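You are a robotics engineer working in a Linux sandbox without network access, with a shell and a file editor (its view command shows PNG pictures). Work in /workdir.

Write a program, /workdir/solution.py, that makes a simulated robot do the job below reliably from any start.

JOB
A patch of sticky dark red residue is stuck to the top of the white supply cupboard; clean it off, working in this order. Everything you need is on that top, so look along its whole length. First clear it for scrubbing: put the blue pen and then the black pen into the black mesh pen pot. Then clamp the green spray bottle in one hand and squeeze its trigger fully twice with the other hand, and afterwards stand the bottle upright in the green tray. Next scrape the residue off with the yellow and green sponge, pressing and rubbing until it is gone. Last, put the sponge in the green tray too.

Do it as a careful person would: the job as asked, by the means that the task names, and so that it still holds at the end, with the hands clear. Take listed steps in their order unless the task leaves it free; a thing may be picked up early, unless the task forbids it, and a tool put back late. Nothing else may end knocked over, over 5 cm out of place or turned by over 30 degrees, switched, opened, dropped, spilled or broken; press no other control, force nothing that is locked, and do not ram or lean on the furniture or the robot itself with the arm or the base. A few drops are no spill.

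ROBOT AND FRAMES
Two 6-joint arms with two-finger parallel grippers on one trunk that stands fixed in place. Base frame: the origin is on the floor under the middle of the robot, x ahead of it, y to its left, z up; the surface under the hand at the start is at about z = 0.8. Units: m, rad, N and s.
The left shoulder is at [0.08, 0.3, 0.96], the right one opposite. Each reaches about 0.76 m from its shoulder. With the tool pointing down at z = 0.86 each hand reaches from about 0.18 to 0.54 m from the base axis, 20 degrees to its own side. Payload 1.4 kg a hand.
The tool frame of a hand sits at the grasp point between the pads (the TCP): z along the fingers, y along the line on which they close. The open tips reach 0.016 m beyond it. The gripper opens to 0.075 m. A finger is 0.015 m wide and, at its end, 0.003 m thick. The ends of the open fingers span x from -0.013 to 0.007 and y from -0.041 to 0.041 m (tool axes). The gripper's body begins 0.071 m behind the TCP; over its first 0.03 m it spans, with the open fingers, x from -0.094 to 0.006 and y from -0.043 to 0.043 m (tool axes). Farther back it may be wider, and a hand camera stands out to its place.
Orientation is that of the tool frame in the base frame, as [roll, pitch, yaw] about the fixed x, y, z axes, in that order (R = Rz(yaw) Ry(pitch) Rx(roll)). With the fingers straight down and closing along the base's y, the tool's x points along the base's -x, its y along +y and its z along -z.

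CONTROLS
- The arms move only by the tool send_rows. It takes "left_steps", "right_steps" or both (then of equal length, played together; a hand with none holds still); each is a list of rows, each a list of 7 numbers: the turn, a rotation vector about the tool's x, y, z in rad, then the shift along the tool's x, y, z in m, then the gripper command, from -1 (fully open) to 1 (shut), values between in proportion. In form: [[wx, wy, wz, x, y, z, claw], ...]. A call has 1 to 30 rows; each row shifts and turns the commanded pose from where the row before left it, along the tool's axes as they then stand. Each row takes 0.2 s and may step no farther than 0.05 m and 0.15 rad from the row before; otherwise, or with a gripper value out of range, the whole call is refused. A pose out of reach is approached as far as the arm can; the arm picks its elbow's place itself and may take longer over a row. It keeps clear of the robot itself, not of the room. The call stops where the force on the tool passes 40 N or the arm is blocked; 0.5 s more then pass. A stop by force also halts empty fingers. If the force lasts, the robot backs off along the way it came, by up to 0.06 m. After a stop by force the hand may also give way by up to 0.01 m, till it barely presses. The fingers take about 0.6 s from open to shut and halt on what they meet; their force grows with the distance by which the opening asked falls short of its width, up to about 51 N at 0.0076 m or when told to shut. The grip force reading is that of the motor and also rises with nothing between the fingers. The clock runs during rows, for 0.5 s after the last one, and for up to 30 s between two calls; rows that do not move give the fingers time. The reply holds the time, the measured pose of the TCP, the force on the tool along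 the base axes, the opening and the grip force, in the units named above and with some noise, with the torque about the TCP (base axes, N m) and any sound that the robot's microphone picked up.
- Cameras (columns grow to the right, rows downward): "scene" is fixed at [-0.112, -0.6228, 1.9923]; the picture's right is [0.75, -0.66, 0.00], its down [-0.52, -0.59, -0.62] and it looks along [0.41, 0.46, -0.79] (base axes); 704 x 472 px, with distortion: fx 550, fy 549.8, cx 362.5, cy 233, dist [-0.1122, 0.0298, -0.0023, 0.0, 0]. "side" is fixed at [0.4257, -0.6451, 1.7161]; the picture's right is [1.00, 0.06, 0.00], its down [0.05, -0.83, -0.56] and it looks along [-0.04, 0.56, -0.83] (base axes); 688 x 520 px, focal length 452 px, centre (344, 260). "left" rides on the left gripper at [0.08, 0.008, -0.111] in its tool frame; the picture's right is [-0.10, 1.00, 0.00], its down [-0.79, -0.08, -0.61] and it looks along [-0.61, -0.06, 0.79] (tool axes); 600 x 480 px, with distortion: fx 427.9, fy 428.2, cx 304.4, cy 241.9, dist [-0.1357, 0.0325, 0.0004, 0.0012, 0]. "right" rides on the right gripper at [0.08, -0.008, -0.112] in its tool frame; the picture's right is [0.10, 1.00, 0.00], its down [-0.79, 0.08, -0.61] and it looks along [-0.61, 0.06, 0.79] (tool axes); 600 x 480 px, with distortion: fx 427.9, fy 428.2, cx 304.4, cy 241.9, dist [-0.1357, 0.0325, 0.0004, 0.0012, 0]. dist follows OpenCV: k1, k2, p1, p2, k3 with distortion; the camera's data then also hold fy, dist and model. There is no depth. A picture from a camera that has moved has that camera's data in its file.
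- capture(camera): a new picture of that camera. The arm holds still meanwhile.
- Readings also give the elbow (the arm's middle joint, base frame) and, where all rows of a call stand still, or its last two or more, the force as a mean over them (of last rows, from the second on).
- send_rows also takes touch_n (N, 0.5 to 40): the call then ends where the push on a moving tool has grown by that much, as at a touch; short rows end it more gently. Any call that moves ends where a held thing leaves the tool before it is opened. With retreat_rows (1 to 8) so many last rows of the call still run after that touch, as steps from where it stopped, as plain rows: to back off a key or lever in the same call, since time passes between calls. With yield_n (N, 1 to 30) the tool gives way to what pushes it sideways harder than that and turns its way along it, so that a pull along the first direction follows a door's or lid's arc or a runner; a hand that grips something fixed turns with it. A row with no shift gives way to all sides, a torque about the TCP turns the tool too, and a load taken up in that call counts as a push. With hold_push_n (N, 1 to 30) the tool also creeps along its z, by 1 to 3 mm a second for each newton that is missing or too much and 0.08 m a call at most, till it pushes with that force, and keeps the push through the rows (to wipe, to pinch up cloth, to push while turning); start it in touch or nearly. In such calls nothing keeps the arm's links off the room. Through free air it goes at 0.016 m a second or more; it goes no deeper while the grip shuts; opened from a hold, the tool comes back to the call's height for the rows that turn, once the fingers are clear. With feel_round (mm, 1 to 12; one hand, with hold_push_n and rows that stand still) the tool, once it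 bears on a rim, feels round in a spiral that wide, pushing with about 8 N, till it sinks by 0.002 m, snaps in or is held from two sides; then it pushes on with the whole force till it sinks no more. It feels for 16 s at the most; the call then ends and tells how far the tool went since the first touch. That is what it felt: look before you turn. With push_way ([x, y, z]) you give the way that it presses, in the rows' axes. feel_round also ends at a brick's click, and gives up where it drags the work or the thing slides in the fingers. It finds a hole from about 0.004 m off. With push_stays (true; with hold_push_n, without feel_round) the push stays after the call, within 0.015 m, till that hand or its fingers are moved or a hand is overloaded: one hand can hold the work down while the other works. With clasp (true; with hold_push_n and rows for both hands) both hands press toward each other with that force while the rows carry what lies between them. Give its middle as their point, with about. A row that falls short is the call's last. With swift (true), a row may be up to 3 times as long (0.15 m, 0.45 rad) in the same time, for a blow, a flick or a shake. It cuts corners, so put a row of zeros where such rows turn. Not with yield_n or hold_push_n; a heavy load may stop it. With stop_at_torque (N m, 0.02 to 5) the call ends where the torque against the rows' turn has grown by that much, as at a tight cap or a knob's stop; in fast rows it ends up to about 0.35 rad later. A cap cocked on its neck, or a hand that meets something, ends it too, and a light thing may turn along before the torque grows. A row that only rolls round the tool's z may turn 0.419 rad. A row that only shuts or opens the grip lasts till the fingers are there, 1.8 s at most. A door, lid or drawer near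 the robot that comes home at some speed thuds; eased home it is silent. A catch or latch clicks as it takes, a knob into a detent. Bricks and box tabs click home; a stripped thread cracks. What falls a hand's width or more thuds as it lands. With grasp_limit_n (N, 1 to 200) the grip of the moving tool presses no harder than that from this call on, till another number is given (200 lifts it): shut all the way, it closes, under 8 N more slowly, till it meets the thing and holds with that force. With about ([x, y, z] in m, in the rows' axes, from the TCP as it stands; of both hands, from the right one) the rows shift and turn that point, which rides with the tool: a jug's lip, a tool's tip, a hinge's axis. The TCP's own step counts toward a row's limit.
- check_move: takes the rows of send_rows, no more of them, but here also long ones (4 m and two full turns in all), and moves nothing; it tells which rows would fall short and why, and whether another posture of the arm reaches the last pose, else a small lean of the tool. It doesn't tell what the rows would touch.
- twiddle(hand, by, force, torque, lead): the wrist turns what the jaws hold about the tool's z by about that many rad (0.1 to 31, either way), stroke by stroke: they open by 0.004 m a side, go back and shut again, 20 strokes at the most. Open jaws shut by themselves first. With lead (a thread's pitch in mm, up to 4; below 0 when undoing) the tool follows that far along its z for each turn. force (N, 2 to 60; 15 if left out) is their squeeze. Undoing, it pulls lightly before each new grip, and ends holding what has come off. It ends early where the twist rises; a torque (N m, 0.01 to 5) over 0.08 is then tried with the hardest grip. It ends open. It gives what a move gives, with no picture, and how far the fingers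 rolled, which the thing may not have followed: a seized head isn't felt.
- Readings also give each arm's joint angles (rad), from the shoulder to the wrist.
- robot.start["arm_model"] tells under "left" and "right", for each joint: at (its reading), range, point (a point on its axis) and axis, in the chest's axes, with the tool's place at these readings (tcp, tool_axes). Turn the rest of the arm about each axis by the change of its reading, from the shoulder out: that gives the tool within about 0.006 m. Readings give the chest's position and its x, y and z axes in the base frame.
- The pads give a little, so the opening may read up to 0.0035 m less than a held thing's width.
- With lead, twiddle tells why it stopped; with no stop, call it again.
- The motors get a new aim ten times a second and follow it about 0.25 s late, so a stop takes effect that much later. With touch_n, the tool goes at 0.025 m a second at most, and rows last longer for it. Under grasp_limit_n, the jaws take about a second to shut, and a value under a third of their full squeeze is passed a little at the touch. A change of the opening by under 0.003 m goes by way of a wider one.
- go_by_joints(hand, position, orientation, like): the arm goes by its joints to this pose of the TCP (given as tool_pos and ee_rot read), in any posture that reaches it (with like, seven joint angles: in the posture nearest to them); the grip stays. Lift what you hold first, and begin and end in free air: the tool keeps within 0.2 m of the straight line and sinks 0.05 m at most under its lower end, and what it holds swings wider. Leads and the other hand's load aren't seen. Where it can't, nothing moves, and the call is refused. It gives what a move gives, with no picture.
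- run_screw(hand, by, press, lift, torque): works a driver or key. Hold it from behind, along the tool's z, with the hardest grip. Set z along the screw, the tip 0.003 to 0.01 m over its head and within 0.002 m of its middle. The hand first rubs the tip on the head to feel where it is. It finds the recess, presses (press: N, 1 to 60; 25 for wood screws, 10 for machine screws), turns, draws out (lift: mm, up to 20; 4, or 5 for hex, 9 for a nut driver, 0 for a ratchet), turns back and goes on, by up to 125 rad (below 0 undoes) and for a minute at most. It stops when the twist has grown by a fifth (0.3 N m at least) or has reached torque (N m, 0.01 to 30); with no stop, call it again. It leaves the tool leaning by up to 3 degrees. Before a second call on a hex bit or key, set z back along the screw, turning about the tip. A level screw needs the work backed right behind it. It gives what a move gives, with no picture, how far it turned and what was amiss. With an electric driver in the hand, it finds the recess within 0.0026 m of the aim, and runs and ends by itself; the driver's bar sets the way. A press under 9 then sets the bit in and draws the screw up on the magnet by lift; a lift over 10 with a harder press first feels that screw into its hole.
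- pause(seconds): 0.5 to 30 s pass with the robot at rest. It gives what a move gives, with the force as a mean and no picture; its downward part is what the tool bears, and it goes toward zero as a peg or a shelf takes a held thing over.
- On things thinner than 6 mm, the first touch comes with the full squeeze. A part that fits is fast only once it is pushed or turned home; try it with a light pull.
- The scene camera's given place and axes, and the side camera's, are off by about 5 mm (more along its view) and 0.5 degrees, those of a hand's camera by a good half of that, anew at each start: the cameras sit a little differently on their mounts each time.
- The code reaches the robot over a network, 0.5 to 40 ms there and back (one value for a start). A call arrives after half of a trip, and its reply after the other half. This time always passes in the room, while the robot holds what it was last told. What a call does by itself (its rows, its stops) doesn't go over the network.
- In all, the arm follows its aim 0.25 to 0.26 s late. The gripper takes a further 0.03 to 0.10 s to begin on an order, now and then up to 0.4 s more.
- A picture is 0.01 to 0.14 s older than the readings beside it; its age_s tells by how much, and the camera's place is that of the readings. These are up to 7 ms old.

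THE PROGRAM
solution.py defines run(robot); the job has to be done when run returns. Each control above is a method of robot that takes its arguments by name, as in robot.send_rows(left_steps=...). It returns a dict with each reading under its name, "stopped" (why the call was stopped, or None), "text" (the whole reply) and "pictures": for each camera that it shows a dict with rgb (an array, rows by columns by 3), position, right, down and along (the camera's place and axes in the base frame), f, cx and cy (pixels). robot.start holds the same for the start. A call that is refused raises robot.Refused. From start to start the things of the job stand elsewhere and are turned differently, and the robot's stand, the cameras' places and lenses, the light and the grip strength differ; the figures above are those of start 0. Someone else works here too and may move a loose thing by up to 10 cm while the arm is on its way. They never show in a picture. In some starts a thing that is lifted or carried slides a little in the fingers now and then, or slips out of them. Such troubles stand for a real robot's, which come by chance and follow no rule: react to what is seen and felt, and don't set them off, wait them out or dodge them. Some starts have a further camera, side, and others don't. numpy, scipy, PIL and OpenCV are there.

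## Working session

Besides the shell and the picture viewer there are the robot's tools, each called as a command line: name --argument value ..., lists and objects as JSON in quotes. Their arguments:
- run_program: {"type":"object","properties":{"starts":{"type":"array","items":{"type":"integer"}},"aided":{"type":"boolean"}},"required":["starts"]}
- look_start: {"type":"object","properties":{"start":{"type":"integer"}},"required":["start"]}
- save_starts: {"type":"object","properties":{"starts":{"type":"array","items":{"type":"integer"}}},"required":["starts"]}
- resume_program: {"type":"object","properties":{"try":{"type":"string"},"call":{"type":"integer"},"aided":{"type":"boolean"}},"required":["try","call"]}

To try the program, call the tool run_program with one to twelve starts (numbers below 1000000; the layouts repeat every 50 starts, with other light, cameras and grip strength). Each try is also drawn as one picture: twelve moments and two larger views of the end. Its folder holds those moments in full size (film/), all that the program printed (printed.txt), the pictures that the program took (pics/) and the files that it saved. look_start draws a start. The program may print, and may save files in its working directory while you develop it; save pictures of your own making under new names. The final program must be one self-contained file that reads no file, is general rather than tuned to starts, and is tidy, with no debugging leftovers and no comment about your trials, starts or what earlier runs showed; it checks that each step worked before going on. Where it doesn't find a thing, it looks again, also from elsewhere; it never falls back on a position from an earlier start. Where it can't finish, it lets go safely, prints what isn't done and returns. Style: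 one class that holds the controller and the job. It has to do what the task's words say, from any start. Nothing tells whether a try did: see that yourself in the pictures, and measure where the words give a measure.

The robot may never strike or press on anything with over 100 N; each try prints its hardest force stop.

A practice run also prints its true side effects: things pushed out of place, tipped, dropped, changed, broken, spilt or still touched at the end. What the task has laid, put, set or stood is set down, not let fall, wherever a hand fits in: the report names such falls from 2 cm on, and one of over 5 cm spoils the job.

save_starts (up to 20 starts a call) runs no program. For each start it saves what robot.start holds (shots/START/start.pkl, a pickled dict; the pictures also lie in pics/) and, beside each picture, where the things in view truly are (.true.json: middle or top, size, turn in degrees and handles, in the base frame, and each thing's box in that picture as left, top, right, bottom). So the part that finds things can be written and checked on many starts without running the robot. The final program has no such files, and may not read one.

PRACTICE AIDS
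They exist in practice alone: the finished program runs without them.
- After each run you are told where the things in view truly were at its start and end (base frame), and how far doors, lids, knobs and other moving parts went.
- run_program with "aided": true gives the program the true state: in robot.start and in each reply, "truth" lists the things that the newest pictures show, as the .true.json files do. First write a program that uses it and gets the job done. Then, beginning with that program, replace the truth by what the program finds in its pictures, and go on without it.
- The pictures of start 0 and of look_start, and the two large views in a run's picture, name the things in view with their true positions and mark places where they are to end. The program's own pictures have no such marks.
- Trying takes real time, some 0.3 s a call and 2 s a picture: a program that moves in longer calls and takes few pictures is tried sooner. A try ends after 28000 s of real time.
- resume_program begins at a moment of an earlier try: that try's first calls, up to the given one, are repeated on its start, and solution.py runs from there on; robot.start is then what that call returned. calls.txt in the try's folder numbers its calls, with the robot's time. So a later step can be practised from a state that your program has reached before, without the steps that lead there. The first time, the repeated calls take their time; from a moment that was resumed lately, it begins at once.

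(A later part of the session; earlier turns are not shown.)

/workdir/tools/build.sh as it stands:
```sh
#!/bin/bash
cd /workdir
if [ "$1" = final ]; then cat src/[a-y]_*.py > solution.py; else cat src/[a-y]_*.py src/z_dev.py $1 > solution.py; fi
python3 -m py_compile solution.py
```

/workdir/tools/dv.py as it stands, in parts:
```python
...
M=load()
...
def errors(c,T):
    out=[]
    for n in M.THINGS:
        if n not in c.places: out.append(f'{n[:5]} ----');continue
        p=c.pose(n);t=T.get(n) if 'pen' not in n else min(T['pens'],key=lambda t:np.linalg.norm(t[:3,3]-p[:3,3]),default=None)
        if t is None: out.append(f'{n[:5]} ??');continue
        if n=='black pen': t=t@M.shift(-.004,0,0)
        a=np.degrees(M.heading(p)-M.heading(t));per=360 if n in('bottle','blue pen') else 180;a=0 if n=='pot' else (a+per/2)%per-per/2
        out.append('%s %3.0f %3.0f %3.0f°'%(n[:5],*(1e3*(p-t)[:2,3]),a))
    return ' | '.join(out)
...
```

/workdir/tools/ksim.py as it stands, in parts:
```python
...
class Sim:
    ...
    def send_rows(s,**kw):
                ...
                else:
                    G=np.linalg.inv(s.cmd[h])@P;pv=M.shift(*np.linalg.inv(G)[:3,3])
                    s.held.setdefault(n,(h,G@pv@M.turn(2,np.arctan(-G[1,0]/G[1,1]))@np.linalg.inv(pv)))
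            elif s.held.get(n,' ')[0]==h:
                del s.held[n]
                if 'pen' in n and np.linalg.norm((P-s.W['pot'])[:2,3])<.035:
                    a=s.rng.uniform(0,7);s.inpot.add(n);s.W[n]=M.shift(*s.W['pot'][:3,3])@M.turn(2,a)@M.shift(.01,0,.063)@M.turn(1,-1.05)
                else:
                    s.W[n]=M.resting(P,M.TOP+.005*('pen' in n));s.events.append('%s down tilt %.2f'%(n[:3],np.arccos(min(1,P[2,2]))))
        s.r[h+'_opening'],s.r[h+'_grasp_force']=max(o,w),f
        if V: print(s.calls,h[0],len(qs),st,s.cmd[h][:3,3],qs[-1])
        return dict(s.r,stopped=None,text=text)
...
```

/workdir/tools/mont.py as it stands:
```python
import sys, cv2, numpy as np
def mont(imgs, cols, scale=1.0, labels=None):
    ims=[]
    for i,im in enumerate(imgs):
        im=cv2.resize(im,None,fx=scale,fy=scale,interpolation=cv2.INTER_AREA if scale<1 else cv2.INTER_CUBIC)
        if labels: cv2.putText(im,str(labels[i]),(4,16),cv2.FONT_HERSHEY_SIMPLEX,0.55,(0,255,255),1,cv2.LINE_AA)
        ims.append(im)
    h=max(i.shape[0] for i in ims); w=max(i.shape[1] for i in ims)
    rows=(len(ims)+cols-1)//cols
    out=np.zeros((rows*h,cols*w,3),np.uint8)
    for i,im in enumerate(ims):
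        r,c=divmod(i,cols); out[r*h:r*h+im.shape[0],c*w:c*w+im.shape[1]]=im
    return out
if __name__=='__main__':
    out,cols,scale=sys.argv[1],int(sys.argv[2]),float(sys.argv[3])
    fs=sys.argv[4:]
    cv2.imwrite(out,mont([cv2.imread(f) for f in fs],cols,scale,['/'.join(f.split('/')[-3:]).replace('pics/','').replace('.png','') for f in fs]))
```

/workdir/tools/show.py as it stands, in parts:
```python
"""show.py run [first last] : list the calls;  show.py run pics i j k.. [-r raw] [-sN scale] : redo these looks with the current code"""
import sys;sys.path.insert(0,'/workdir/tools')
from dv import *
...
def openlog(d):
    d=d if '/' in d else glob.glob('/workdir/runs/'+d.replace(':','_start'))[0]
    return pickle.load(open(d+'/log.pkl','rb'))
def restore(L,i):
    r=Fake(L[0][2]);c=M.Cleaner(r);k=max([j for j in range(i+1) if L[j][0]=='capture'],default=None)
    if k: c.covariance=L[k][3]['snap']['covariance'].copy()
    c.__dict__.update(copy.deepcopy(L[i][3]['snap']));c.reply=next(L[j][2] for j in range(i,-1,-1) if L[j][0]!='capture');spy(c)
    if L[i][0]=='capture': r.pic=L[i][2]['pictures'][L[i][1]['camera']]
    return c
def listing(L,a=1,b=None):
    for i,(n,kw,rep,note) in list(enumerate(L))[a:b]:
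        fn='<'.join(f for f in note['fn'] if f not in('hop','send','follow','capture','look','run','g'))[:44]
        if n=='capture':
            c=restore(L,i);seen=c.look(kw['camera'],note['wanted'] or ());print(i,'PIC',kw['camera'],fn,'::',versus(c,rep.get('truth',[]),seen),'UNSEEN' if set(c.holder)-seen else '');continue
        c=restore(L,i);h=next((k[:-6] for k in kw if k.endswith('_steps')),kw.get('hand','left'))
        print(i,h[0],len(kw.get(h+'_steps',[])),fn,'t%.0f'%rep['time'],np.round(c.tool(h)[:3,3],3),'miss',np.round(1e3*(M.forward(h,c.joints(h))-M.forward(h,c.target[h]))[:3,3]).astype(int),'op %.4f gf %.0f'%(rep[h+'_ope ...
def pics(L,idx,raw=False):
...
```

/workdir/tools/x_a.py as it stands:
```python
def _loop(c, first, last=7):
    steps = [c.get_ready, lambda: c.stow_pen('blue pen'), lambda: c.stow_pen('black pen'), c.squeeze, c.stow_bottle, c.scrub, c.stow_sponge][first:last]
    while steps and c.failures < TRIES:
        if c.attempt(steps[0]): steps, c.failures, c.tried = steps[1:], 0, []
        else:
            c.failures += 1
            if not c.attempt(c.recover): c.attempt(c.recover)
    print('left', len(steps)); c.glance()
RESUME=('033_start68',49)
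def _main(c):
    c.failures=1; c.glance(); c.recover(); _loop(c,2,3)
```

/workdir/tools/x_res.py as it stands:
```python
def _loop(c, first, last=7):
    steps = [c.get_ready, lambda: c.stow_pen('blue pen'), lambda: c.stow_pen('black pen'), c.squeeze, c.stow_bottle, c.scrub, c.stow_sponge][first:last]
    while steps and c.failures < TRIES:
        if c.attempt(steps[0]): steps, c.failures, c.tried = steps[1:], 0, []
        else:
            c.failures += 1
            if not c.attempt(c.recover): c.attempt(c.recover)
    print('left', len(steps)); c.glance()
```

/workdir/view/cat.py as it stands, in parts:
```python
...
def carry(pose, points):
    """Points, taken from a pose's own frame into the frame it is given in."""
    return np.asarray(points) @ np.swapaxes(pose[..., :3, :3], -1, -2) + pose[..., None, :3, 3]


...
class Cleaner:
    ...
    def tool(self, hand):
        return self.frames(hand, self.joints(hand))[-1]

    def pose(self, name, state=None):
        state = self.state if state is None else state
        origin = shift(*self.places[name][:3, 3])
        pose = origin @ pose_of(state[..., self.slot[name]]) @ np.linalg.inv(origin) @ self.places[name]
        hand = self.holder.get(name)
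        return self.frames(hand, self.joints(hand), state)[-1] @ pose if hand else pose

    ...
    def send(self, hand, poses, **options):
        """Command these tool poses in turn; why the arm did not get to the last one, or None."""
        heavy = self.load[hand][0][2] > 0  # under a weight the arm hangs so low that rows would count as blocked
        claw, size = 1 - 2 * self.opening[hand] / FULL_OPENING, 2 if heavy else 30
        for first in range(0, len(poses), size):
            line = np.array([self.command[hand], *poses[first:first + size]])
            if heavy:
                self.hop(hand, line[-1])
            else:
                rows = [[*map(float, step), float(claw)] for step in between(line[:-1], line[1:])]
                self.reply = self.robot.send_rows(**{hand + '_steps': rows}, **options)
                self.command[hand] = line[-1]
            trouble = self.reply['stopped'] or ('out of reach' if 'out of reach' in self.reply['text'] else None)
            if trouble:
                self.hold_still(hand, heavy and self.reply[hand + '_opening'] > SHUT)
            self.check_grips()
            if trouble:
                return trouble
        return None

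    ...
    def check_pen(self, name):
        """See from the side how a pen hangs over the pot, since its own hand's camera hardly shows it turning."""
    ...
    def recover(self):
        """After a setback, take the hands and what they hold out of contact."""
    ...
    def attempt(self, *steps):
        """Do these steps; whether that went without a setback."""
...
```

resume_program --try "033_start68" --call 49 --aided true

```text
start 68: the program ran to its end; ended at 206 s after 57 calls; force stops 0; side effects: none; picture: runs/034_start68/film.png
truly, at the start (base frame, m): pen middle [0.525, 0.336, 0.805], turned -157.0 degrees; pen pot middle [0.566, 0.228, 0.849], turned 90.0 degrees; pen middle [0.393, 0.116, 0.805], turned 70.0 degrees; small spray bottle middle [0.421, 0.002, 0.912], turned 4.0 degrees; small spray bottle trigger middle [0.39, 0.001, 0.98], turned to -0.0 degrees (shut 0.0, open 20.0); returns tray top [0.62, 0.04, 0.803], turned 0.0 degrees; sponge middle [0.425, -0.287, 0.816]; returns tray middle [0.62, 0.04, 0.825], turned 180.0 degrees; packed tray middle [0.476, 0.6, 0.755], turned -90.0 degrees; whiteboard wiper middle [0.62, -0.3, 0.814], turned -180.0 degrees; right supply cupboard door middle [0.325, -0.199, 0.541], turned to 0.0 degrees (shut 0.0, open 108.0)
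truly, at the end (base frame, m): pen middle [0.57, 0.222, 0.863], turned 159.0 degrees; pen pot middle [0.566, 0.228, 0.849], turned 89.0 degrees; pen middle [0.589, 0.23, 0.87], turned -38.0 degrees; small spray bottle middle [0.421, 0.002, 0.912], turned 4.0 degrees; small spray bottle trigger middle [0.39, 0.001, 0.98], turned to -0.0 degrees (shut 0.0, open 20.0); returns tray top [0.62, 0.04, 0.803], turned 0.0 degrees; sponge middle [0.425, -0.287, 0.816]; returns tray middle [0.62, 0.04, 0.825], turned 180.0 degrees
truly, parts that move: small spray bottle trigger turns from 0 (shut) to 20 (open) degrees: -0 at the start, -0 to -0 on the way, -0 at the end; right supply cupboard door turns from 0 (shut) to 108 (open) degrees: 0 at the start, 0 to 0 on the way, 0 at the end; left supply cupboard door turns from 0 (shut) to 108 (open) degrees: 0 at the start, 0 to 0 on the way, 0 at the end
left 0
cpu 25
```

```bash
cd /workdir; cat runs/034_start68/notes.txt; OMP_NUM_THREADS=1 python3 tools/show.py 034:68 1 60 | cut -c1-190; cat tools/x_res.py > tools/x_a.py; cat >> tools/x_a.py <<'E'
RESUME=('033_start102',56)
def _main(c):
    if not c.attempt(lambda: c.check_pen('black pen')): c.failures=1; c.recover()
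    _loop(c,2,3)
E
tools/build.sh tools/x_a.py
```

```text
10: pen grip inf
10: shift pen left [0.426 0.203] 2.151
29: pen grip 0.1478
39: black pen spot 2.437
44: check pen True [-0.003  0.013 -0.    -0.002  0.     0.003]
1 PIC scene glance :: tra 5 -6 1 | spo 6 -10 -0 | pot 3 -5 0 | bla 1 -8 1 t0/54 
2 PIC side glance :: tra 5 -5 0 | spo 7 -10 -0 | pot 4 -5 0 | bla 1 -8 1 t0/54 
3 l 0 recover t107 [0.409 0.146 0.854] miss [0 1 1] op 0.0302 gf 0 F [0 0 2] 
4 l 3 grip<recover t108 [0.409 0.146 0.853] miss [0 0 0] op 0.0599 gf 0 F [0 1 2] 
5 r 3 grip<recover t109 [ 0.154 -0.559  1.171] miss [0 0 0] op 0.0751 gf 0 F [ 1 -1  2] 
6 r 3 travel<park<inspect<survey<tour<find t110 [ 0.153 -0.558  1.172] miss [ 1 -1 -1] op 0.0751 gf 0 F [ 1 -2  0] 
7 l 5 travel<inspect<survey<tour<find<take_pen t113 [0.385 0.168 0.926] miss [-1  1 -4] op 0.0749 gf 0 F [ 0 -1 -1] 
8 l 7 travel<inspect<survey<tour<find<take_pen t115 [0.396 0.172 1.101] miss [ 1  1 -4] op 0.0749 gf 0 F [-3 -1 -3] 
9 PIC left inspect<survey<tour<find<take_pen<pot_pen :: tra 5 -4 1 | pot 4 -4 0 | bla 2 -8 1 t0/54 
10 l 28 travel<reach_for<lift_pen<take_pen<pot_pen<s t126 [0.469 0.144 0.889] miss [3 0 4] op 0.0299 gf 0 F [0 0 1] 
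11 PIC left check<reach_for<lift_pen<take_pen<pot_pen<st :: tra 5 -4 1 | bla 1 -8 1 t0/54 
12 l 4 glide<reach_for<lift_pen<take_pen<pot_pen<st t128 [0.473 0.144 0.852] miss [2 0 1] op 0.0299 gf 0 F [0 0 1] 
13 PIC left check<reach_for<lift_pen<take_pen<pot_pen<st :: tra 5 -4 0 | bla 2 -8 1 t0/54 
14 l 3 glide<reach_for<lift_pen<take_pen<pot_pen<st t130 [0.473 0.144 0.849] miss [1 0 2] op 0.0299 gf 0 F [-1 -1  1] 
15 l 5 glide<reach_for<lift_pen<take_pen<pot_pen<st t131 [0.478 0.142 0.82 ] miss [ 1 -1  4] op 0.0299 gf 0 F [ 0 -1  3] 
16 PIC left check<reach_for<lift_pen<take_pen<pot_pen<st :: bla 1 -8 1 t0/54 
17 l 3 grip<lift_pen<take_pen<pot_pen<stow_pen<atte t133 [0.479 0.143 0.818] miss [ 1 -1  2] op 0.0089 gf 27 F [-5  2  1] 
18 l 5 glide<back_off<lift_pen<take_pen<pot_pen<sto t135 [0.475 0.146 0.855] miss [-1  2 -6] op 0.0089 gf 28 F [ 0 -1 -3] 
19 PIC left lift_pen<take_pen<pot_pen<stow_pen<attempt :: tra 5 -4 0 | bla* 1 -10 -1 t0/55 
20 l 6 travel<carry_to<take_pen<pot_pen<stow_pen<at t137 [0.423 0.216 0.848] miss [ 0  2 -3] op 0.0088 gf 27 F [ 4 -3  0] 
21 l 5 glide<bring<set_down<take_pen<pot_pen<stow_p t138 [0.424 0.217 0.824] miss [1 3 1] op 0.0088 gf 27 F [0 0 2] 
22 l 3 glide<bring<set_down<take_pen<pot_pen<stow_p t140 [0.424 0.217 0.817] miss [0 3 1] op 0.0088 gf 27 F [-4  2  4] 
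23 l 3 glide<bring<set_down<take_pen<pot_pen<stow_p t141 [0.423 0.216 0.817] miss [-1  2  5] op 0.0088 gf 28 F [-2  0  4] 
24 l 3 set_down<take_pen<pot_pen<stow_pen<attempt t142 [0.424 0.217 0.817] miss [1 1 1] op 0.0088 gf 27 F [ 2 -2  0] 
25 l 3 grip<set_down<take_pen<pot_pen<stow_pen<atte t143 [0.43  0.216 0.819] miss [7 0 3] op 0.0296 gf 0 F [ 3 -1  1] 
26 l 7 glide<back_off<set_down<take_pen<pot_pen<sto t145 [0.412 0.22  0.901] miss [ 0  4 -4] op 0.0299 gf 0 F [ 0  0 -3] 
27 l 16 travel<inspect<survey<tour<find<take_pen t150 [0.343 0.292 0.95 ] miss [ 0  3 -1] op 0.0749 gf 0 F [-1  0 -2] 
28 PIC left inspect<survey<tour<find<take_pen<pot_pen :: tra 5 -3 1 | bot 4 -5 0 | pot 4 -3 0 | bla 2 -9 1 t0/54 
29 l 14 travel<reach_for<lift_pen<take_pen<pot_pen<s t156 [0.429 0.261 0.887] miss [1 0 2] op 0.0295 gf 0 F [-5  0  1] 
30 PIC left check<reach_for<lift_pen<take_pen<pot_pen<st :: pot 4 -3 0 | bla 2 -9 1 t0/54 
31 l 4 glide<reach_for<lift_pen<take_pen<pot_pen<st t158 [0.429 0.258 0.854] miss [2 1 2] op 0.0295 gf 0 F [0 1 2] 
32 PIC left check<reach_for<lift_pen<take_pen<pot_pen<st :: pot 4 -3 0 | bla 2 -9 1 t0/54 
33 l 3 glide<reach_for<lift_pen<take_pen<pot_pen<st t159 [0.428 0.257 0.849] miss [1 1 3] op 0.0295 gf 0 F [0 1 2] 
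34 l 5 glide<reach_for<lift_pen<take_pen<pot_pen<st t161 [0.428 0.253 0.818] miss [0 1 2] op 0.0295 gf 0 F [-1  1  2] 
35 PIC left check<reach_for<lift_pen<take_pen<pot_pen<st :: bla 2 -9 1 t0/54 
36 l 3 grip<lift_pen<take_pen<pot_pen<stow_pen<atte t163 [0.428 0.253 0.817] miss [1 2 1] op 0.0087 gf 23 F [0 0 2] 
37 l 5 glide<back_off<lift_pen<take_pen<pot_pen<sto t165 [0.426 0.255 0.855] miss [-2  2 -6] op 0.0087 gf 23 F [ 0  0 -2] 
38 PIC left lift_pen<take_pen<pot_pen<stow_pen<attempt :: pot 4 -3 0 | bla* 2 -8 0 t0/55 
39 l 13 travel<carry_to<pot_pen<stow_pen<attempt t171 [0.461 0.264 1.143] miss [ 2  2 -6] op 0.0087 gf 23 F [ 2  0 -1] 
40 l 14 travel<carry_to<pot_pen<stow_pen<attempt t174 [0.594 0.242 1.063] miss [-1  0  1] op 0.0087 gf 23 F [-4  1  0] 
41 r 23 travel<inspect<check_pen<pot_pen<stow_pen<at t180 [ 0.558 -0.029  1.072] miss [-2 -1  3] op 0.0751 gf 0 F [-11  -3  -6] 
42 PIC right inspect<check_pen<pot_pen<stow_pen<attempt :: pot 4 -2 0 | bla* 2 -2 -3 t80/83 
43 r 23 travel<park<check_pen<pot_pen<stow_pen<attem t185 [ 0.153 -0.559  1.172] miss [-2 -1 -1] op 0.0751 gf 0 F [ 2 -1  2] 
44 PIC scene glance<pot_pen<stow_pen<attempt :: tra 5 -3 1 | spo 8 -7 -0 | pot 4 -2 0 UNSEEN
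45 PIC side glance<pot_pen<stow_pen<attempt :: tra 5 -3 1 | spo 8 -7 -0 | pot 4 -3 0 UNSEEN
46 l 5 glide<bring<pot_pen<stow_pen<attempt t188 [0.593 0.242 1.031] miss [ 0 -1  2] op 0.0087 gf 23 F [2 0 2] 
47 l 11 glide<bring<pot_pen<stow_pen<attempt t190 [0.577 0.245 0.932] miss [ 0 -1  1] op 0.0086 gf 23 F [ 0 -1  2] 
48 PIC left pot_pen<stow_pen<attempt :: pot 4 -2 0 UNSEEN
49 l 3 grip<pot_pen<stow_pen<attempt t192 [0.576 0.244 0.93 ] miss [ 0 -1  2] op 0.0254 gf 0 F [0 0 2] 
50 l 6 glide<back_off<pot_pen<stow_pen<attempt t194 [0.533 0.261 0.99 ] miss [ 2  1 -3] op 0.0254 gf 0 F [ 3 -1 -2] 
51 l 6 travel<inspect<stow_pen<attempt t196 [0.549 0.304 1.021] miss [ 0 -1 -3] op 0.0750 gf 0 F [ 1  0 -1] 
52 l 14 travel<inspect<stow_pen<attempt t200 [0.506 0.27  1.018] miss [-1  1  0] op 0.0750 gf 0 F [-3  2 -2] 
53 PIC left inspect<stow_pen<attempt :: tra 11 -6 0 | pot 4 -2 1 
54 l 8 travel<inspect<stow_pen<attempt t204 [0.541 0.186 1.003] miss [-1  3  3] op 0.0750 gf 0 F [0 0 0] 
55 PIC left inspect<stow_pen<attempt :: tra 7 -4 0 | pot 3 -1 0 
56 PIC scene glance :: tra 5 -5 0 | bot 3 -4 0 | pot 3 -2 1 
57 PIC side glance :: tra 5 -4 -0 | bot 3 -4 0 | pot 3 -2 1 
```

resume_program --try "033_start102" --call 56 --aided true

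```text
start 102: the program ran to its end; ended at 249 s after 72 calls; force stops 0; side effects: none; picture: runs/035_start102/film.png
truly, at the start (base frame, m): pen middle [0.426, 0.318, 0.805], turned -73.0 degrees; pen pot middle [0.665, 0.341, 0.849], turned -31.0 degrees; pen middle [0.51, 0.224, 0.805], turned -109.0 degrees; small spray bottle middle [0.498, 0.0, 0.912], turned -180.0 degrees; small spray bottle trigger middle [0.529, 0.0, 0.98], turned to -0.0 degrees (shut 0.0, open 20.0); returns tray top [0.678, 0.078, 0.803], turned 2.0 degrees; sponge middle [0.527, -0.317, 0.816]; returns tray middle [0.678, 0.078, 0.825], turned -178.0 degrees; whiteboard wiper middle [0.67, -0.3, 0.814], turned -180.0 degrees; left supply cupboard door middle [0.375, 0.199, 0.541], turned to 0.0 degrees (shut 0.0, open 108.0); right supply cupboard door middle [0.375, -0.199, 0.541], turned to 0.0 degrees (shut 0.0, open 108.0); packed tray middle [0.526, 0.6, 0.755], turned -90.0 degrees
truly, at the end (base frame, m): pen middle [0.672, 0.335, 0.862], turned -166.0 degrees; pen pot middle [0.665, 0.341, 0.849], turned -31.0 degrees; pen middle [0.672, 0.356, 0.865], turned 172.0 degrees; small spray bottle middle [0.498, 0.0, 0.912], turned -180.0 degrees; small spray bottle trigger middle [0.529, 0.0, 0.98], turned to -0.0 degrees (shut 0.0, open 20.0); returns tray top [0.678, 0.078, 0.803], turned 2.0 degrees; sponge middle [0.527, -0.317, 0.816]; returns tray middle [0.678, 0.078, 0.825], turned -178.0 degrees; packed tray middle [0.526, 0.6, 0.755], turned -90.0 degrees
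truly, parts that move: small spray bottle trigger turns from 0 (shut) to 20 (open) degrees: -0 at the start, -0 to -0 on the way, -0 at the end; left supply cupboard door turns from 0 (shut) to 108 (open) degrees: 0 at the start, 0 to 0 on the way, 0 at the end; right supply cupboard door turns from 0 (shut) to 108 (open) degrees: 0 at the start, 0 to 0 on the way, 0 at the end
setback: the black pen slipped out of the fingers
setback: the left arm did not arrive: out of reach
setback: the black pen has moved
left 0
cpu 27
```

```bash
cd /workdir; cat runs/035_start102/notes.txt; OMP_NUM_THREADS=1 python3 tools/show.py 035:102 1 60 | cut -c1-210; OMP_NUM_THREADS=1 python3 tools/show.py 035:102 pics 1:60 -s.5
```

```text
2: SETBACK the black pen slipped out of the fingers
11: SETBACK the left arm did not arrive: out of reach
18: pen grip 4.417
18: shift pen left [0.469 0.202] 0.6941
20: SETBACK the black pen has moved
26: pen grip inf
26: shift pen left [0.417 0.203] 1.287
45: pen grip 0.2882
56: black pen spot 2.496
61: check pen True [ 0.003  0.057 -0.     0.001 -0.     0.007]
1 r 18 travel<inspect<check_pen<attempt t125 [ 0.436 -0.075  1.176] miss [ 0 -2 -1] op 0.0750 gf 0 F [-2 -2  1] 
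2 l 0 recover t126 [0.619 0.283 0.908] miss [ -50  -70 -153] op 0.0000 gf 20 F [0 0 2] 
3 l 3 grip<recover t128 [0.619 0.283 0.908] miss [0 0 0] op 0.0299 gf 0 F [-2  1  1] 
4 l 17 glide<back_off<recover t132 [0.448 0.269 0.868] miss [-118    7  -90] op 0.0299 gf 0 F [ 5 -1 -2] 
5 r 3 grip<recover t133 [ 0.436 -0.074  1.174] miss [ 1  1 -2] op 0.0750 gf 0 F [ 1 -2  0] 
6 r 18 travel<park<inspect<survey<tour<find t137 [ 0.153 -0.559  1.156] miss [ 1 -3  1] op 0.0750 gf 0 F [ 0  1 -4] 
7 l 7 travel<inspect<survey<tour<find<take_pen t139 [0.383 0.311 0.915] miss [-92  38 -28] op 0.0747 gf 0 F [-7  1 -1] 
8 PIC left inspect<survey<tour<find<take_pen<pot_pen ::  
9 l 9 travel<inspect<survey<tour<find<take_pen t141 [0.396 0.344 0.961] miss [ 109  -63 -127] op 0.0747 gf 0 F [-5  1 -2]  left hand out of reach, approached as far as the arm can: ro
10 l 0 hold_still<travel<inspect<survey<tour t142 [0.396 0.344 0.962] miss [0 0 1] op 0.0747 gf 0 F [0 0 0] 
11 l 0 recover<attempt t143 [0.396 0.344 0.962] miss [0 0 1] op 0.0747 gf 0 F [1 0 0] 
12 l 3 grip<recover<attempt t144 [0.396 0.344 0.962] miss [0 0 0] op 0.0747 gf 0 F [0 0 1] 
13 r 3 grip<recover<attempt t145 [ 0.153 -0.559  1.157] miss [0 0 0] op 0.0750 gf 0 F [ 1  0 -2] 
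14 r 3 travel<park<inspect<survey<tour<find t146 [ 0.153 -0.558  1.158] miss [ 2 -2  3] op 0.0750 gf 0 F [0 0 2] 
15 l 6 travel<inspect<survey<tour<find<take_pen t149 [0.431 0.281 0.982] miss [-1  0 -7] op 0.0747 gf 0 F [ 0  1 -2] 
16 l 13 travel<inspect<survey<tour<find<take_pen t152 [0.438 0.153 1.095] miss [ 1 -1 -4] op 0.0747 gf 0 F [ 2 -1  0] 
17 PIC left inspect<survey<tour<find<take_pen<pot_pen :: tra 5 -6 -0 | pot 2 -6 -0 | bla -42 9 1 t0/54 
18 l 19 travel<reach_for<lift_pen<take_pen<pot_pen<s t160 [0.505 0.293 0.888] miss [4 0 6] op 0.0300 gf 0 F [ 0 -1  2] 
19 PIC left check<reach_for<lift_pen<take_pen<pot_pen<st :: tra 4 -6 -0 | pot 1 -5 0 | bla 2 -6 1 t0/54 
20 l 0 recover<attempt t161 [0.502 0.291 0.887] miss [4 0 6] op 0.0300 gf 0 F [0 0 1] 
21 l 3 grip<recover<attempt t162 [0.501 0.292 0.885] miss [-1  0 -3] op 0.0602 gf 0 F [-3  0  0] 
22 r 3 grip<recover<attempt t163 [ 0.154 -0.558  1.157] miss [0 0 0] op 0.0750 gf 0 F [ 0 -1  1] 
23 r 3 travel<park<inspect<survey<tour<find t165 [ 0.154 -0.557  1.155] miss [ 1 -1  0] op 0.0750 gf 0 F [ 0  1 -1] 
24 l 5 travel<inspect<survey<tour<find<take_pen t167 [0.479 0.357 0.968] miss [ 0  0 -4] op 0.0747 gf 0 F [-6 -1 -3] 
25 PIC left inspect<survey<tour<find<take_pen<pot_pen :: tra 3 -6 -0 | bot 2 -4 0 | pot 2 -5 0 | bla 2 -6 1 t0/54 
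26 l 9 travel<reach_for<lift_pen<take_pen<pot_pen<s t173 [0.509 0.286 0.863] miss [-1 -1 -4] op 0.0301 gf 0 F [ 0  0 -1] 
27 PIC left check<reach_for<lift_pen<take_pen<pot_pen<st :: tra 3 -5 -0 | pot 2 -5 0 | bla 3 -6 1 t0/54 
28 l 4 glide<reach_for<lift_pen<take_pen<pot_pen<st t174 [0.531 0.281 0.842] miss [0 1 2] op 0.0301 gf 0 F [-4  1  1] 
29 PIC left check<reach_for<lift_pen<take_pen<pot_pen<st :: tra 3 -5 -0 | pot 2 -5 0 | bla 3 -6 1 t0/54 
30 l 3 glide<reach_for<lift_pen<take_pen<pot_pen<st t176 [0.534 0.28  0.838] miss [0 1 1] op 0.0301 gf 0 F [-7  0  1] 
31 l 5 glide<reach_for<lift_pen<take_pen<pot_pen<st t178 [0.552 0.274 0.816] miss [0 0 4] op 0.0301 gf 0 F [-5  0  1] 
32 PIC left check<reach_for<lift_pen<take_pen<pot_pen<st :: tra 3 -5 -0 | pot 2 -4 0 | bla 3 -7 1 t0/54 
33 l 3 grip<lift_pen<take_pen<pot_pen<stow_pen<atte t180 [0.555 0.274 0.816] miss [2 0 3] op 0.0079 gf 28 F [-4  0  1] 
34 l 5 glide<back_off<lift_pen<take_pen<pot_pen<sto t182 [0.545 0.277 0.85 ] miss [-2  1 -6] op 0.0079 gf 28 F [-1 -1 -2] 
35 PIC left lift_pen<take_pen<pot_pen<stow_pen<attempt :: tra 3 -5 -0 | pot 2 -4 0 | bla* 5 -6 4 t3/55 
36 l 6 travel<carry_to<take_pen<pot_pen<stow_pen<at t184 [0.492 0.311 0.92 ] miss [ 0  1 -4] op 0.0079 gf 28 F [ 5 -1 -1] 
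37 l 9 travel<carry_to<take_pen<pot_pen<stow_pen<at t187 [0.395 0.251 0.84 ] miss [-2  0 -1] op 0.0079 gf 28 F [3 1 0] 
38 l 6 glide<bring<set_down<take_pen<pot_pen<stow_p t188 [0.396 0.251 0.816] miss [0 0 1] op 0.0079 gf 28 F [0 0 2] 
39 l 3 glide<bring<set_down<take_pen<pot_pen<stow_p t190 [0.397 0.25  0.815] miss [0 0 7] op 0.0079 gf 28 F [-3  1  7] 
40 l 3 set_down<take_pen<pot_pen<stow_pen<attempt t191 [0.397 0.25  0.815] miss [0 0 0] op 0.0079 gf 28 F [0 0 0] 
41 l 3 grip<set_down<take_pen<pot_pen<stow_pen<atte t192 [0.401 0.251 0.816] miss [5 1 2] op 0.0301 gf 0 F [ 1  0 -1] 
42 l 8 glide<back_off<set_down<take_pen<pot_pen<sto t194 [0.375 0.292 0.885] miss [-1  0 -2] op 0.0301 gf 0 F [ 0 -1 -3] 
43 l 14 travel<inspect<survey<tour<find<take_pen t198 [0.312 0.183 0.945] miss [-1  0  0] op 0.0748 gf 0 F [ 5 -2  1] 
44 PIC left inspect<survey<tour<find<take_pen<pot_pen :: tra 3 -5 -0 | bot 2 -4 0 | pot 2 -4 0 | bla 4 -10 1 t0/54 
45 l 12 travel<reach_for<lift_pen<take_pen<pot_pen<s t204 [0.434 0.16  0.889] miss [0 0 3] op 0.0296 gf 0 F [-5  2 -2] 
46 PIC left check<reach_for<lift_pen<take_pen<pot_pen<st :: bla 4 -10 1 t0/54 
47 l 4 glide<reach_for<lift_pen<take_pen<pot_pen<st t205 [0.435 0.16  0.856] miss [ 1 -1  4] op 0.0296 gf 0 F [0 0 1] 
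48 PIC left check<reach_for<lift_pen<take_pen<pot_pen<st :: bla 4 -10 1 t0/54 
49 l 3 glide<reach_for<lift_pen<take_pen<pot_pen<st t207 [0.435 0.16  0.85 ] miss [ 1 -1  3] op 0.0296 gf 0 F [ 0 -1  1] 
50 l 3 settle<reach_for<lift_pen<take_pen<pot_pen<s t208 [0.433 0.162 0.846] miss [-2  1 -1] op 0.0296 gf 0 F [ 3 -2  1] 
51 l 5 glide<reach_for<lift_pen<take_pen<pot_pen<st t210 [0.435 0.162 0.818] miss [1 0 2] op 0.0296 gf 0 F [-1  0  2] 
52 PIC left check<reach_for<lift_pen<take_pen<pot_pen<st :: bla 4 -10 1 t0/54 
53 l 3 grip<lift_pen<take_pen<pot_pen<stow_pen<atte t212 [0.433 0.161 0.817] miss [-1  0  2] op 0.0110 gf 23 F [ 3 -3  4] 
54 l 5 glide<back_off<lift_pen<take_pen<pot_pen<sto t213 [0.432 0.162 0.854] miss [-2  1 -6] op 0.0110 gf 23 F [ 0  0 -2] 
55 PIC left lift_pen<take_pen<pot_pen<stow_pen<attempt :: bla* 3 -9 2 t1/57 
56 l 15 travel<carry_to<pot_pen<stow_pen<attempt t219 [0.604 0.251 1.092] miss [-1 -1 -8] op 0.0091 gf 37 F [ 5 -2  2] 
57 l 8 travel<carry_to<pot_pen<stow_pen<attempt t221 [0.672 0.362 1.058] miss [-1  0  0] op 0.0091 gf 37 F [-2  0  1] 
58 r 26 travel<inspect<check_pen<pot_pen<stow_pen<at t227 [0.523 0.114 1.105] miss [-1 -3  1] op 0.0750 gf 0 F [-6 -6 -4] 
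59 PIC right inspect<check_pen<pot_pen<stow_pen<attempt :: pot 2 -4 0 | bla* 1 -4 6 t86/91 
```

View /workdir/view/a.png

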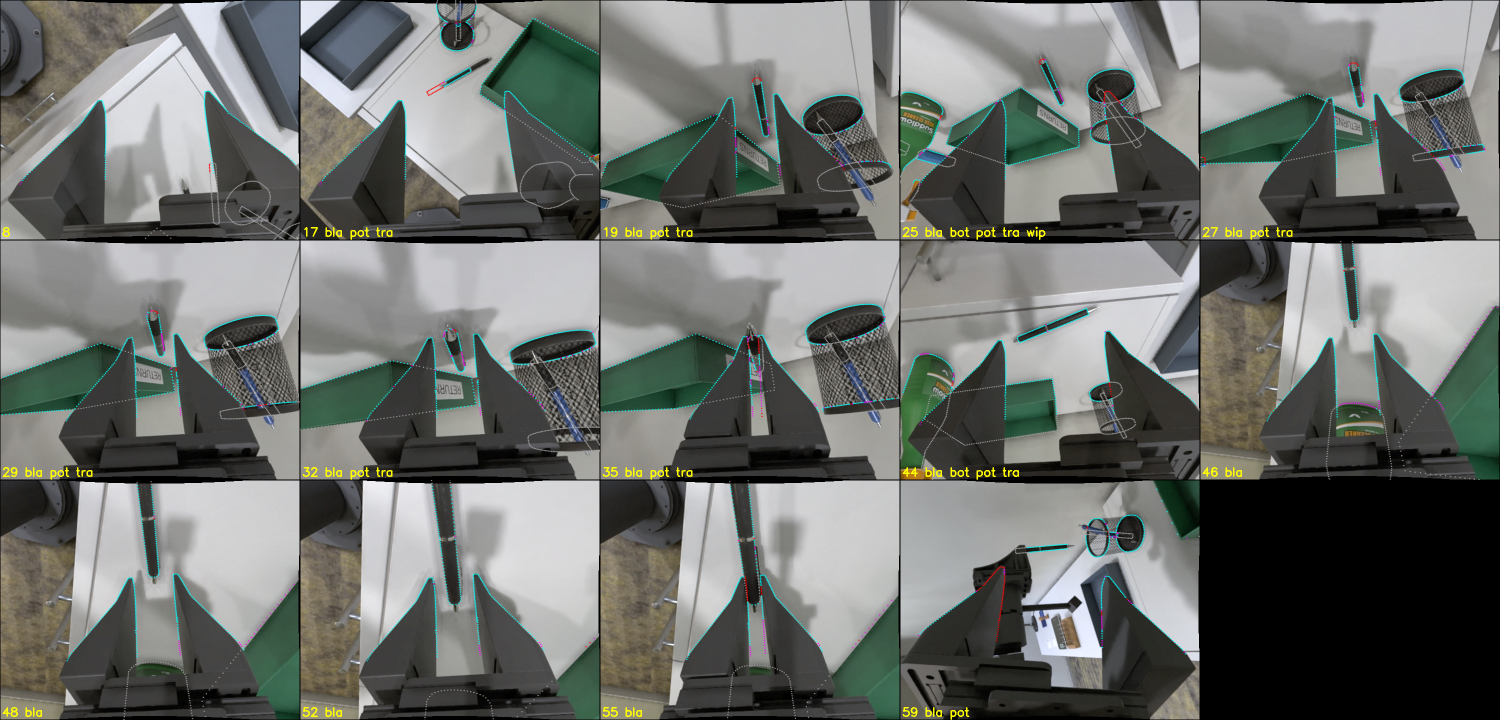

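```bash
cd /workdir; cat > /tmp/t58.py <<'E'
import sys;sys.path.insert(0,'/workdir/tools')
from show import *
from dv import M
for d in sorted(glob.glob('/workdir/runs/029_*')+glob.glob('/workdir/runs/03[03]_*')+glob.glob('/workdir/runs/021_*')):
    L=openlog(d);notes=open(d+'/notes.txt').read().split('\n')
    for i,e in enumerate(L):
        if i and e[0]=='send_rows' and e[3]['fn'][:3]==['send','grip','lift_pen'] or i and e[0]=='send_rows' and 'grip' in e[3]['fn'] and 'lift_pen' in e[3]['fn']:
            h=next(k[:-6] for k in e[1] if k.endswith('_steps'));c=restore(L,i);c0=restore(L,i-2)
            tip=lambda c:M.carry(c.tool(h),[(0,0,.016)])[0,2]-.8
            name=min(('blue pen','black pen'),key=lambda n:np.linalg.norm((c.pose(n)-c.tool(h))[:3,3]))
            ops=[];j=i+1
            while j<len(L) and name in L[j][3]['snap']['holder'] and L[j][3]['snap']['opening'][h]==0:
                if L[j][0]!='capture': ops.append(L[j][2][h+'_opening'])
                j+=1
            nn=[n.split(': ',1)[1] for n in notes if n and i<=int(n.split(':')[0])<=j+1 and ('SETBACK' in n or 'check pen' in n)]
            G=np.linalg.inv(c.tool(h))@c.pose(name)
            print(d[-12:].replace('start',''),i,name[:3],'tips%+.0f'%(1e3*c.fingertips),'z %.1f>%.1f'%(1e3*tip(c0),1e3*tip(c)),'Fz %.0f'%L[i-2][2][h+'_ft_force'][2],'tilt %.2f'%np.arcsin(G[2,0]*np.sign(G[0,3])*np.sign(G[0,0])),'op %.1f>%.1f'%(1e3*e[2][h+'_opening'],1e3*(ops or [0])[-1]),'gf %.0f'%e[2][h+'_grasp_force'],' | '.join(x[8:40] if 'SETB' in x else x.split()[2]+' '+x.replace('[',' ').split()[4] for x in nn))
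E
OMP_NUM_THREADS=1 python3 /tmp/t58.py
```

```text
/021_18 24 blu tips+0 z 2.8>0.6 Fz 1 tilt -0.17 op 11.0>10.9 gf 22 
/021_18 62 bla tips+0 z 2.0>0.4 Fz 2 tilt 0.00 op 9.2>9.2 gf 26 
/021_18 84 bla tips+0 z 1.0>2.0 Fz 1 tilt 0.00 op 12.1>12.1 gf 22 
/021_19 33 blu tips+0 z 3.9>0.8 Fz 2 tilt 0.02 op 12.3>12.2 gf 20 
/021_19 60 bla tips+0 z 2.9>2.2 Fz 2 tilt -0.13 op 8.5>8.5 gf 37 
/021_20 35 blu tips+0 z 2.3>1.6 Fz 4 tilt -0.18 op 11.7>11.7 gf 22 
/021_20 61 bla tips+0 z 5.7>5.8 Fz 2 tilt 0.12 op 11.6>11.2 gf 22 
/021_21 23 blu tips+0 z 4.5>0.1 Fz 2 tilt -0.19 op 11.2>11.2 gf 24 
/021_21 53 bla tips+0 z 1.4>-0.9 Fz 0 tilt -0.05 op 11.3>10.6 gf 21 
/021_22 24 blu tips+0 z 4.7>3.1 Fz 4 tilt -0.08 op 7.9>7.9 gf 44 
/021_22 51 bla tips+0 z 5.4>5.9 Fz 2 tilt -0.26 op 11.0>10.7 gf 24 
/021_23 24 blu tips+0 z -0.1>-0.9 Fz 1 tilt -0.01 op 11.2>10.8 gf 23 
/021_23 49 bla tips+0 z 1.3>1.5 Fz 2 tilt 0.25 op 8.7>8.7 gf 27 
/021_23 69 bla tips+0 z 1.0>0.8 Fz 4 tilt 0.13 op 8.6>8.5 gf 36 
/021_24 23 blu tips+0 z 1.2>-0.3 Fz 2 tilt 0.15 op 11.2>11.2 gf 25 
/021_24 51 bla tips+0 z 3.1>1.3 Fz 2 tilt -0.16 op 8.1>8.1 gf 27 
/021_25 23 blu tips+0 z 1.2>-0.5 Fz 1 tilt 0.07 op 11.4>11.4 gf 22 
/021_25 50 bla tips+0 z 4.1>4.0 Fz 3 tilt 0.72 op 10.6>10.6 gf 23 
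/021_25 83 bla tips+0 z 1.9>2.1 Fz 3 tilt 0.14 op 11.3>11.2 gf 22 
/021_26 38 blu tips+0 z 1.7>0.6 Fz 2 tilt -0.10 op 11.3>11.2 gf 24 
/021_26 57 blu tips+0 z 0.8>-0.5 Fz 2 tilt 0.17 op 11.4>11.4 gf 23 
/021_26 84 bla tips+0 z 1.7>2.0 Fz 1 tilt -0.17 op 8.3>8.3 gf 30 
/021_27 23 blu tips+0 z 2.6>1.2 Fz 1 tilt -0.04 op 8.6>0.1 gf 25 the blue pen slipped out of the 
/021_27 40 blu tips+0 z 2.4>1.8 Fz 4 tilt -0.03 op 8.3>0.1 gf 35 the blue pen slipped out of the 
/021_27 55 blu tips+0 z 1.4>1.4 Fz 3 tilt -0.05 op 8.5>8.5 gf 28 
/021_27 81 bla tips+0 z 4.3>5.5 Fz 3 tilt 0.49 op 8.3>8.3 gf 27 
/021_27 100 bla tips+0 z 4.9>3.6 Fz 2 tilt 0.20 op 8.4>8.4 gf 23 
/021_28 24 blu tips+0 z 1.5>1.5 Fz 3 tilt -0.09 op 11.1>11.1 gf 22 
/021_28 49 bla tips+0 z 2.7>4.0 Fz 4 tilt -0.01 op 10.6>10.6 gf 25 
/021_29 23 blu tips+0 z 1.9>2.7 Fz 4 tilt 0.15 op 11.2>11.2 gf 24 
/021_29 49 bla tips+0 z 2.3>4.4 Fz 3 tilt 0.15 op 8.7>8.7 gf 37 
/029_18 39 blu tips+0 z 1.5>1.5 Fz 3 tilt -0.19 op 11.5>11.5 gf 22 
/029_18 66 bla tips+0 z 2.7>2.2 Fz 2 tilt -0.01 op 8.7>8.7 gf 26 
/029_21 23 blu tips+0 z 3.3>0.5 Fz 3 tilt -0.19 op 11.2>11.2 gf 24 
/029_21 54 bla tips+0 z 1.0>-0.6 Fz 3 tilt -0.04 op 11.3>10.9 gf 21 
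/029_27 23 blu tips+0 z 2.7>0.5 Fz 2 tilt -0.04 op 8.5>8.5 gf 36 
/029_27 48 bla tips+0 z 3.5>5.8 Fz 3 tilt 0.55 op 8.9>8.9 gf 26 
/029_27 69 bla tips+0 z 4.2>4.2 Fz 4 tilt 0.13 op 8.4>8.4 gf 36 
/029_50 23 blu tips+0 z 2.4>1.6 Fz 2 tilt 0.09 op 8.5>8.5 gf 37 
/029_50 51 bla tips+0 z 2.3>4.3 Fz 4 tilt 0.15 op 8.7>8.7 gf 25 
/029_51 24 blu tips+0 z 2.1>1.7 Fz 2 tilt -0.15 op 11.3>11.2 gf 23 
/029_51 53 bla tips+0 z 2.2>0.2 Fz 2 tilt -0.04 op 8.4>8.4 gf 23 
/029_52 23 blu tips+0 z 2.6>2.5 Fz 2 tilt 0.16 op 11.9>11.7 gf 23 
/029_52 50 bla tips+0 z 1.5>-1.2 Fz 2 tilt 0.15 op 8.1>8.1 gf 41 
/029_53 24 blu tips+0 z 0.7>0.6 Fz 2 tilt -0.15 op 11.1>11.1 gf 24 
/029_53 64 bla tips+0 z 1.5>0.9 Fz 2 tilt -0.05 op 8.5>8.5 gf 22 
/029_57 24 blu tips+0 z 3.0>2.5 Fz 3 tilt -0.14 op 8.6>8.6 gf 31 
/029_57 62 bla tips+0 z 0.1>1.3 Fz 2 tilt -0.11 op 8.3>7.8 gf 22 
/029_58 23 blu tips+0 z 3.9>5.0 Fz 1 tilt -0.04 op 0.0>0.0 gf 21 the fingers missed the blue pen
/029_58 38 blu tips-2 z 2.9>-1.2 Fz 1 tilt -0.02 op 8.8>8.8 gf 28 
/029_58 67 bla tips-2 z 0.2>-0.6 Fz 2 tilt -0.11 op 11.2>11.2 gf 21 
/029_63 23 blu tips+0 z 4.6>-0.6 Fz 2 tilt -0.18 op 11.0>11.0 gf 22 
/029_63 50 bla tips+0 z 4.3>2.8 Fz 4 tilt 0.48 op 11.0>10.7 gf 21 
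/029_67 23 blu tips+0 z 2.8>2.6 Fz 2 tilt 0.06 op 9.3>9.3 gf 32 
/029_67 45 blu tips+0 z 3.6>2.2 Fz 4 tilt 0.05 op 11.4>11.4 gf 22 
/029_67 75 bla tips+0 z 4.0>4.2 Fz 3 tilt 0.41 op 11.4>11.4 gf 24 
/029_71 24 blu tips+0 z 3.7>-0.9 Fz 0 tilt -0.18 op 11.2>11.2 gf 23 
/029_71 53 bla tips+0 z 0.7>2.3 Fz 2 tilt -0.05 op 11.4>11.4 gf 24 
/030_54 23 blu tips+0 z 2.0>2.3 Fz 3 tilt 0.06 op 8.3>8.3 gf 38 
/030_54 50 bla tips+0 z 2.1>2.0 Fz 3 tilt -0.02 op 11.1>11.0 gf 22 
/030_54 71 bla tips+0 z 2.7>3.3 Fz 2 tilt 0.05 op 8.4>8.4 gf 35 
/030_55 23 blu tips+0 z 1.0>1.5 Fz 3 tilt 0.14 op 11.3>11.3 gf 21 
/030_55 50 bla tips+0 z 5.2>4.2 Fz 4 tilt -0.28 op 9.7>9.0 gf 24 
/030_56 24 blu tips+0 z 1.9>0.6 Fz 2 tilt 0.03 op 11.4>11.4 gf 23 
/030_56 49 bla tips+0 z 2.9>1.5 Fz 1 tilt 0.50 op 8.4>8.4 gf 26 
/030_57 24 blu tips+0 z 3.6>2.2 Fz 3 tilt -0.10 op 8.2>8.2 gf 29 
/030_57 52 bla tips+0 z 3.2>3.3 Fz 4 tilt -0.16 op 8.5>8.5 gf 22 
/030_59 34 blu tips+0 z 0.7>1.6 Fz 2 tilt 0.44 op 11.1>11.1 gf 22 
/030_59 62 bla tips+0 z 2.6>3.1 Fz 4 tilt 0.18 op 11.3>11.1 gf 21 
/030_60 37 blu tips+0 z 2.3>1.5 Fz 1 tilt -0.01 op 11.2>11.2 gf 22 
/030_60 63 bla tips+0 z 4.4>1.0 Fz 0 tilt 0.04 op 0.2>0.0 gf 26 the fingers missed the black pen
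/030_60 80 bla tips-2 z -0.4>0.8 Fz 2 tilt -0.05 op 11.3>11.1 gf 23 
/030_61 23 blu tips+0 z 2.3>0.8 Fz 2 tilt 0.01 op 11.1>11.3 gf 22 
/030_61 45 blu tips+0 z 2.2>1.0 Fz 3 tilt 0.17 op 11.6>11.5 gf 24 
/030_61 71 bla tips+0 z 2.6>3.3 Fz 1 tilt 0.08 op 11.4>11.4 gf 22 
/030_62 23 blu tips+0 z 3.0>1.5 Fz 1 tilt 0.15 op 8.3>8.2 gf 42 
/030_62 49 bla tips+0 z 3.9>4.0 Fz 4 tilt 0.25 op 11.0>10.9 gf 22 
/030_62 70 bla tips+0 z -0.7>-1.4 Fz 2 tilt 0.15 op 11.1>11.0 gf 24 
/030_64 23 blu tips+0 z 2.2>2.0 Fz 2 tilt 0.14 op 11.3>11.3 gf 23 
/030_64 49 bla tips+0 z 3.1>3.5 Fz 4 tilt -0.02 op 10.9>8.8 gf 21 
/030_65 24 blu tips+0 z 1.7>2.6 Fz 4 tilt -0.11 op 11.3>11.2 gf 23 
/030_65 55 bla tips+0 z 8.1>3.5 Fz 3 tilt -0.03 op 11.3>11.3 gf 22 
/030_66 23 blu tips+0 z 4.9>4.4 Fz 3 tilt 0.31 op 8.2>8.2 gf 23 
/030_66 53 bla tips+0 z 1.1>1.4 Fz 2 tilt 0.54 op 7.9>7.9 gf 21 
/030_66 75 bla tips+0 z 2.3>3.0 Fz 2 tilt 0.15 op 8.4>8.4 gf 25 
/030_77 23 blu tips+0 z 2.5>2.1 Fz 2 tilt -0.04 op 8.3>8.3 gf 35 
/030_77 49 bla tips+0 z 4.5>4.3 Fz 3 tilt 0.48 op 8.2>8.2 gf 37 
/030_77 68 bla tips+0 z 3.6>2.8 Fz 2 tilt 0.08 op 8.8>9.1 gf 24 
033_102 23 blu tips+0 z 2.7>0.8 Fz 2 tilt 0.15 op 11.0>11.0 gf 24 True 0.011
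033_102 52 bla tips+0 z 3.0>-0.4 Fz 3 tilt 0.15 op 8.4>7.5 gf 25 False -0. | the black pen is not seen in the | False 0. | the black pen is not seen in the | False 0. | out of the left arm's reach
033_102 126 bla tips+0 z 2.3>1.4 Fz 4 tilt 0.14 op 8.8>8.8 gf 22 True -0.021
033_127 24 blu tips+0 z 1.2>0.6 Fz 3 tilt -0.04 op 8.5>8.5 gf 30 True -0.002
033_127 53 bla tips+0 z 4.1>4.2 Fz 4 tilt 0.41 op 7.9>7.9 gf 36 
033_127 73 bla tips+0 z 2.1>1.4 Fz 4 tilt 0.16 op 8.4>8.4 gf 36 True -0.027
/033_68 23 blu tips+0 z 3.4>1.3 Fz 1 tilt -0.20 op 11.0>11.0 gf 22 True 0.021
/033_69 64 blu tips+0 z 8.1>3.0 Fz 1 tilt -0.06 op 10.7>10.6 gf 23 True 0.
/033_69 93 bla tips+0 z 5.0>1.3 Fz 2 tilt -0.12 op 8.6>8.6 gf 35 True -0.001
/033_70 23 blu tips+0 z 3.4>2.3 Fz 2 tilt 0.02 op 11.1>11.1 gf 24 True 0.01
/033_70 52 bla tips+0 z 2.6>3.2 Fz 2 tilt 0.15 op 11.3>10.9 gf 22 True 0.008
/033_72 23 blu tips+0 z 3.5>3.2 Fz 2 tilt -0.08 op 8.1>8.1 gf 21 True 0.006
/033_72 52 bla tips+0 z 4.1>3.6 Fz 3 tilt -0.20 op 11.5>11.3 gf 25 True -0.01
/033_73 23 blu tips+0 z 2.7>1.6 Fz 2 tilt -0.03 op 11.3>11.3 gf 23 True 0.011
/033_73 53 bla tips+0 z 3.3>3.7 Fz 4 tilt 0.25 op 8.5>8.5 gf 32 
/033_73 73 bla tips+0 z 3.7>4.6 Fz 3 tilt 0.15 op 8.3>8.3 gf 36 True -0.014
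/033_74 23 blu tips+0 z 2.4>1.7 Fz 5 tilt 0.15 op 11.2>0.0 gf 23 the blue pen slipped out of the 
/033_74 39 blu tips+0 z 1.9>1.5 Fz 4 tilt 0.16 op 7.9>7.9 gf 40 True 0.022
/033_74 85 bla tips+0 z 2.7>4.5 Fz 2 tilt 0.34 op 10.9>10.9 gf 22 
/033_74 105 bla tips+0 z 2.7>2.1 Fz 2 tilt 0.10 op 11.4>10.6 gf 23 True -0.015
/033_75 23 blu tips+0 z 2.9>5.9 Fz 1 tilt 0.09 op 0.0>0.0 gf 4 the fingers missed the blue pen
/033_75 39 blu tips-2 z 0.6>-0.4 Fz 2 tilt -0.04 op 8.9>9.2 gf 30 True 0.641 | the blue pen has turned in the f | True 0.014
/033_75 79 bla tips-2 z 3.7>4.9 Fz 4 tilt 0.71 op 8.2>8.2 gf 33 
/033_75 101 bla tips-2 z -0.4>-1.7 Fz 1 tilt -0.01 op 8.7>8.7 gf 22 True 0.009
/033_76 23 blu tips+0 z 2.0>0.9 Fz 4 tilt -0.08 op 11.3>11.3 gf 23 
/033_76 43 blu tips+0 z 2.6>-0.9 Fz 2 tilt 0.15 op 8.6>8.6 gf 24 True 0.001
/033_76 72 bla tips+0 z 1.6>2.5 Fz 5 tilt -0.14 op 8.2>8.1 gf 29 True -0.012
/033_78 33 blu tips+0 z 2.2>1.8 Fz 2 tilt -0.04 op 11.5>11.4 gf 22 True -0.005
/033_78 61 bla tips+0 z 3.9>3.5 Fz 3 tilt -0.02 op 11.0>10.6 gf 24 True 0.001
/033_79 23 blu tips+0 z 2.4>2.7 Fz 5 tilt 0.15 op 11.4>11.3 gf 21 True -0.023
/033_79 52 bla tips+0 z 3.2>4.1 Fz 3 tilt 0.15 op 11.6>11.6 gf 24 True 0.041
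```

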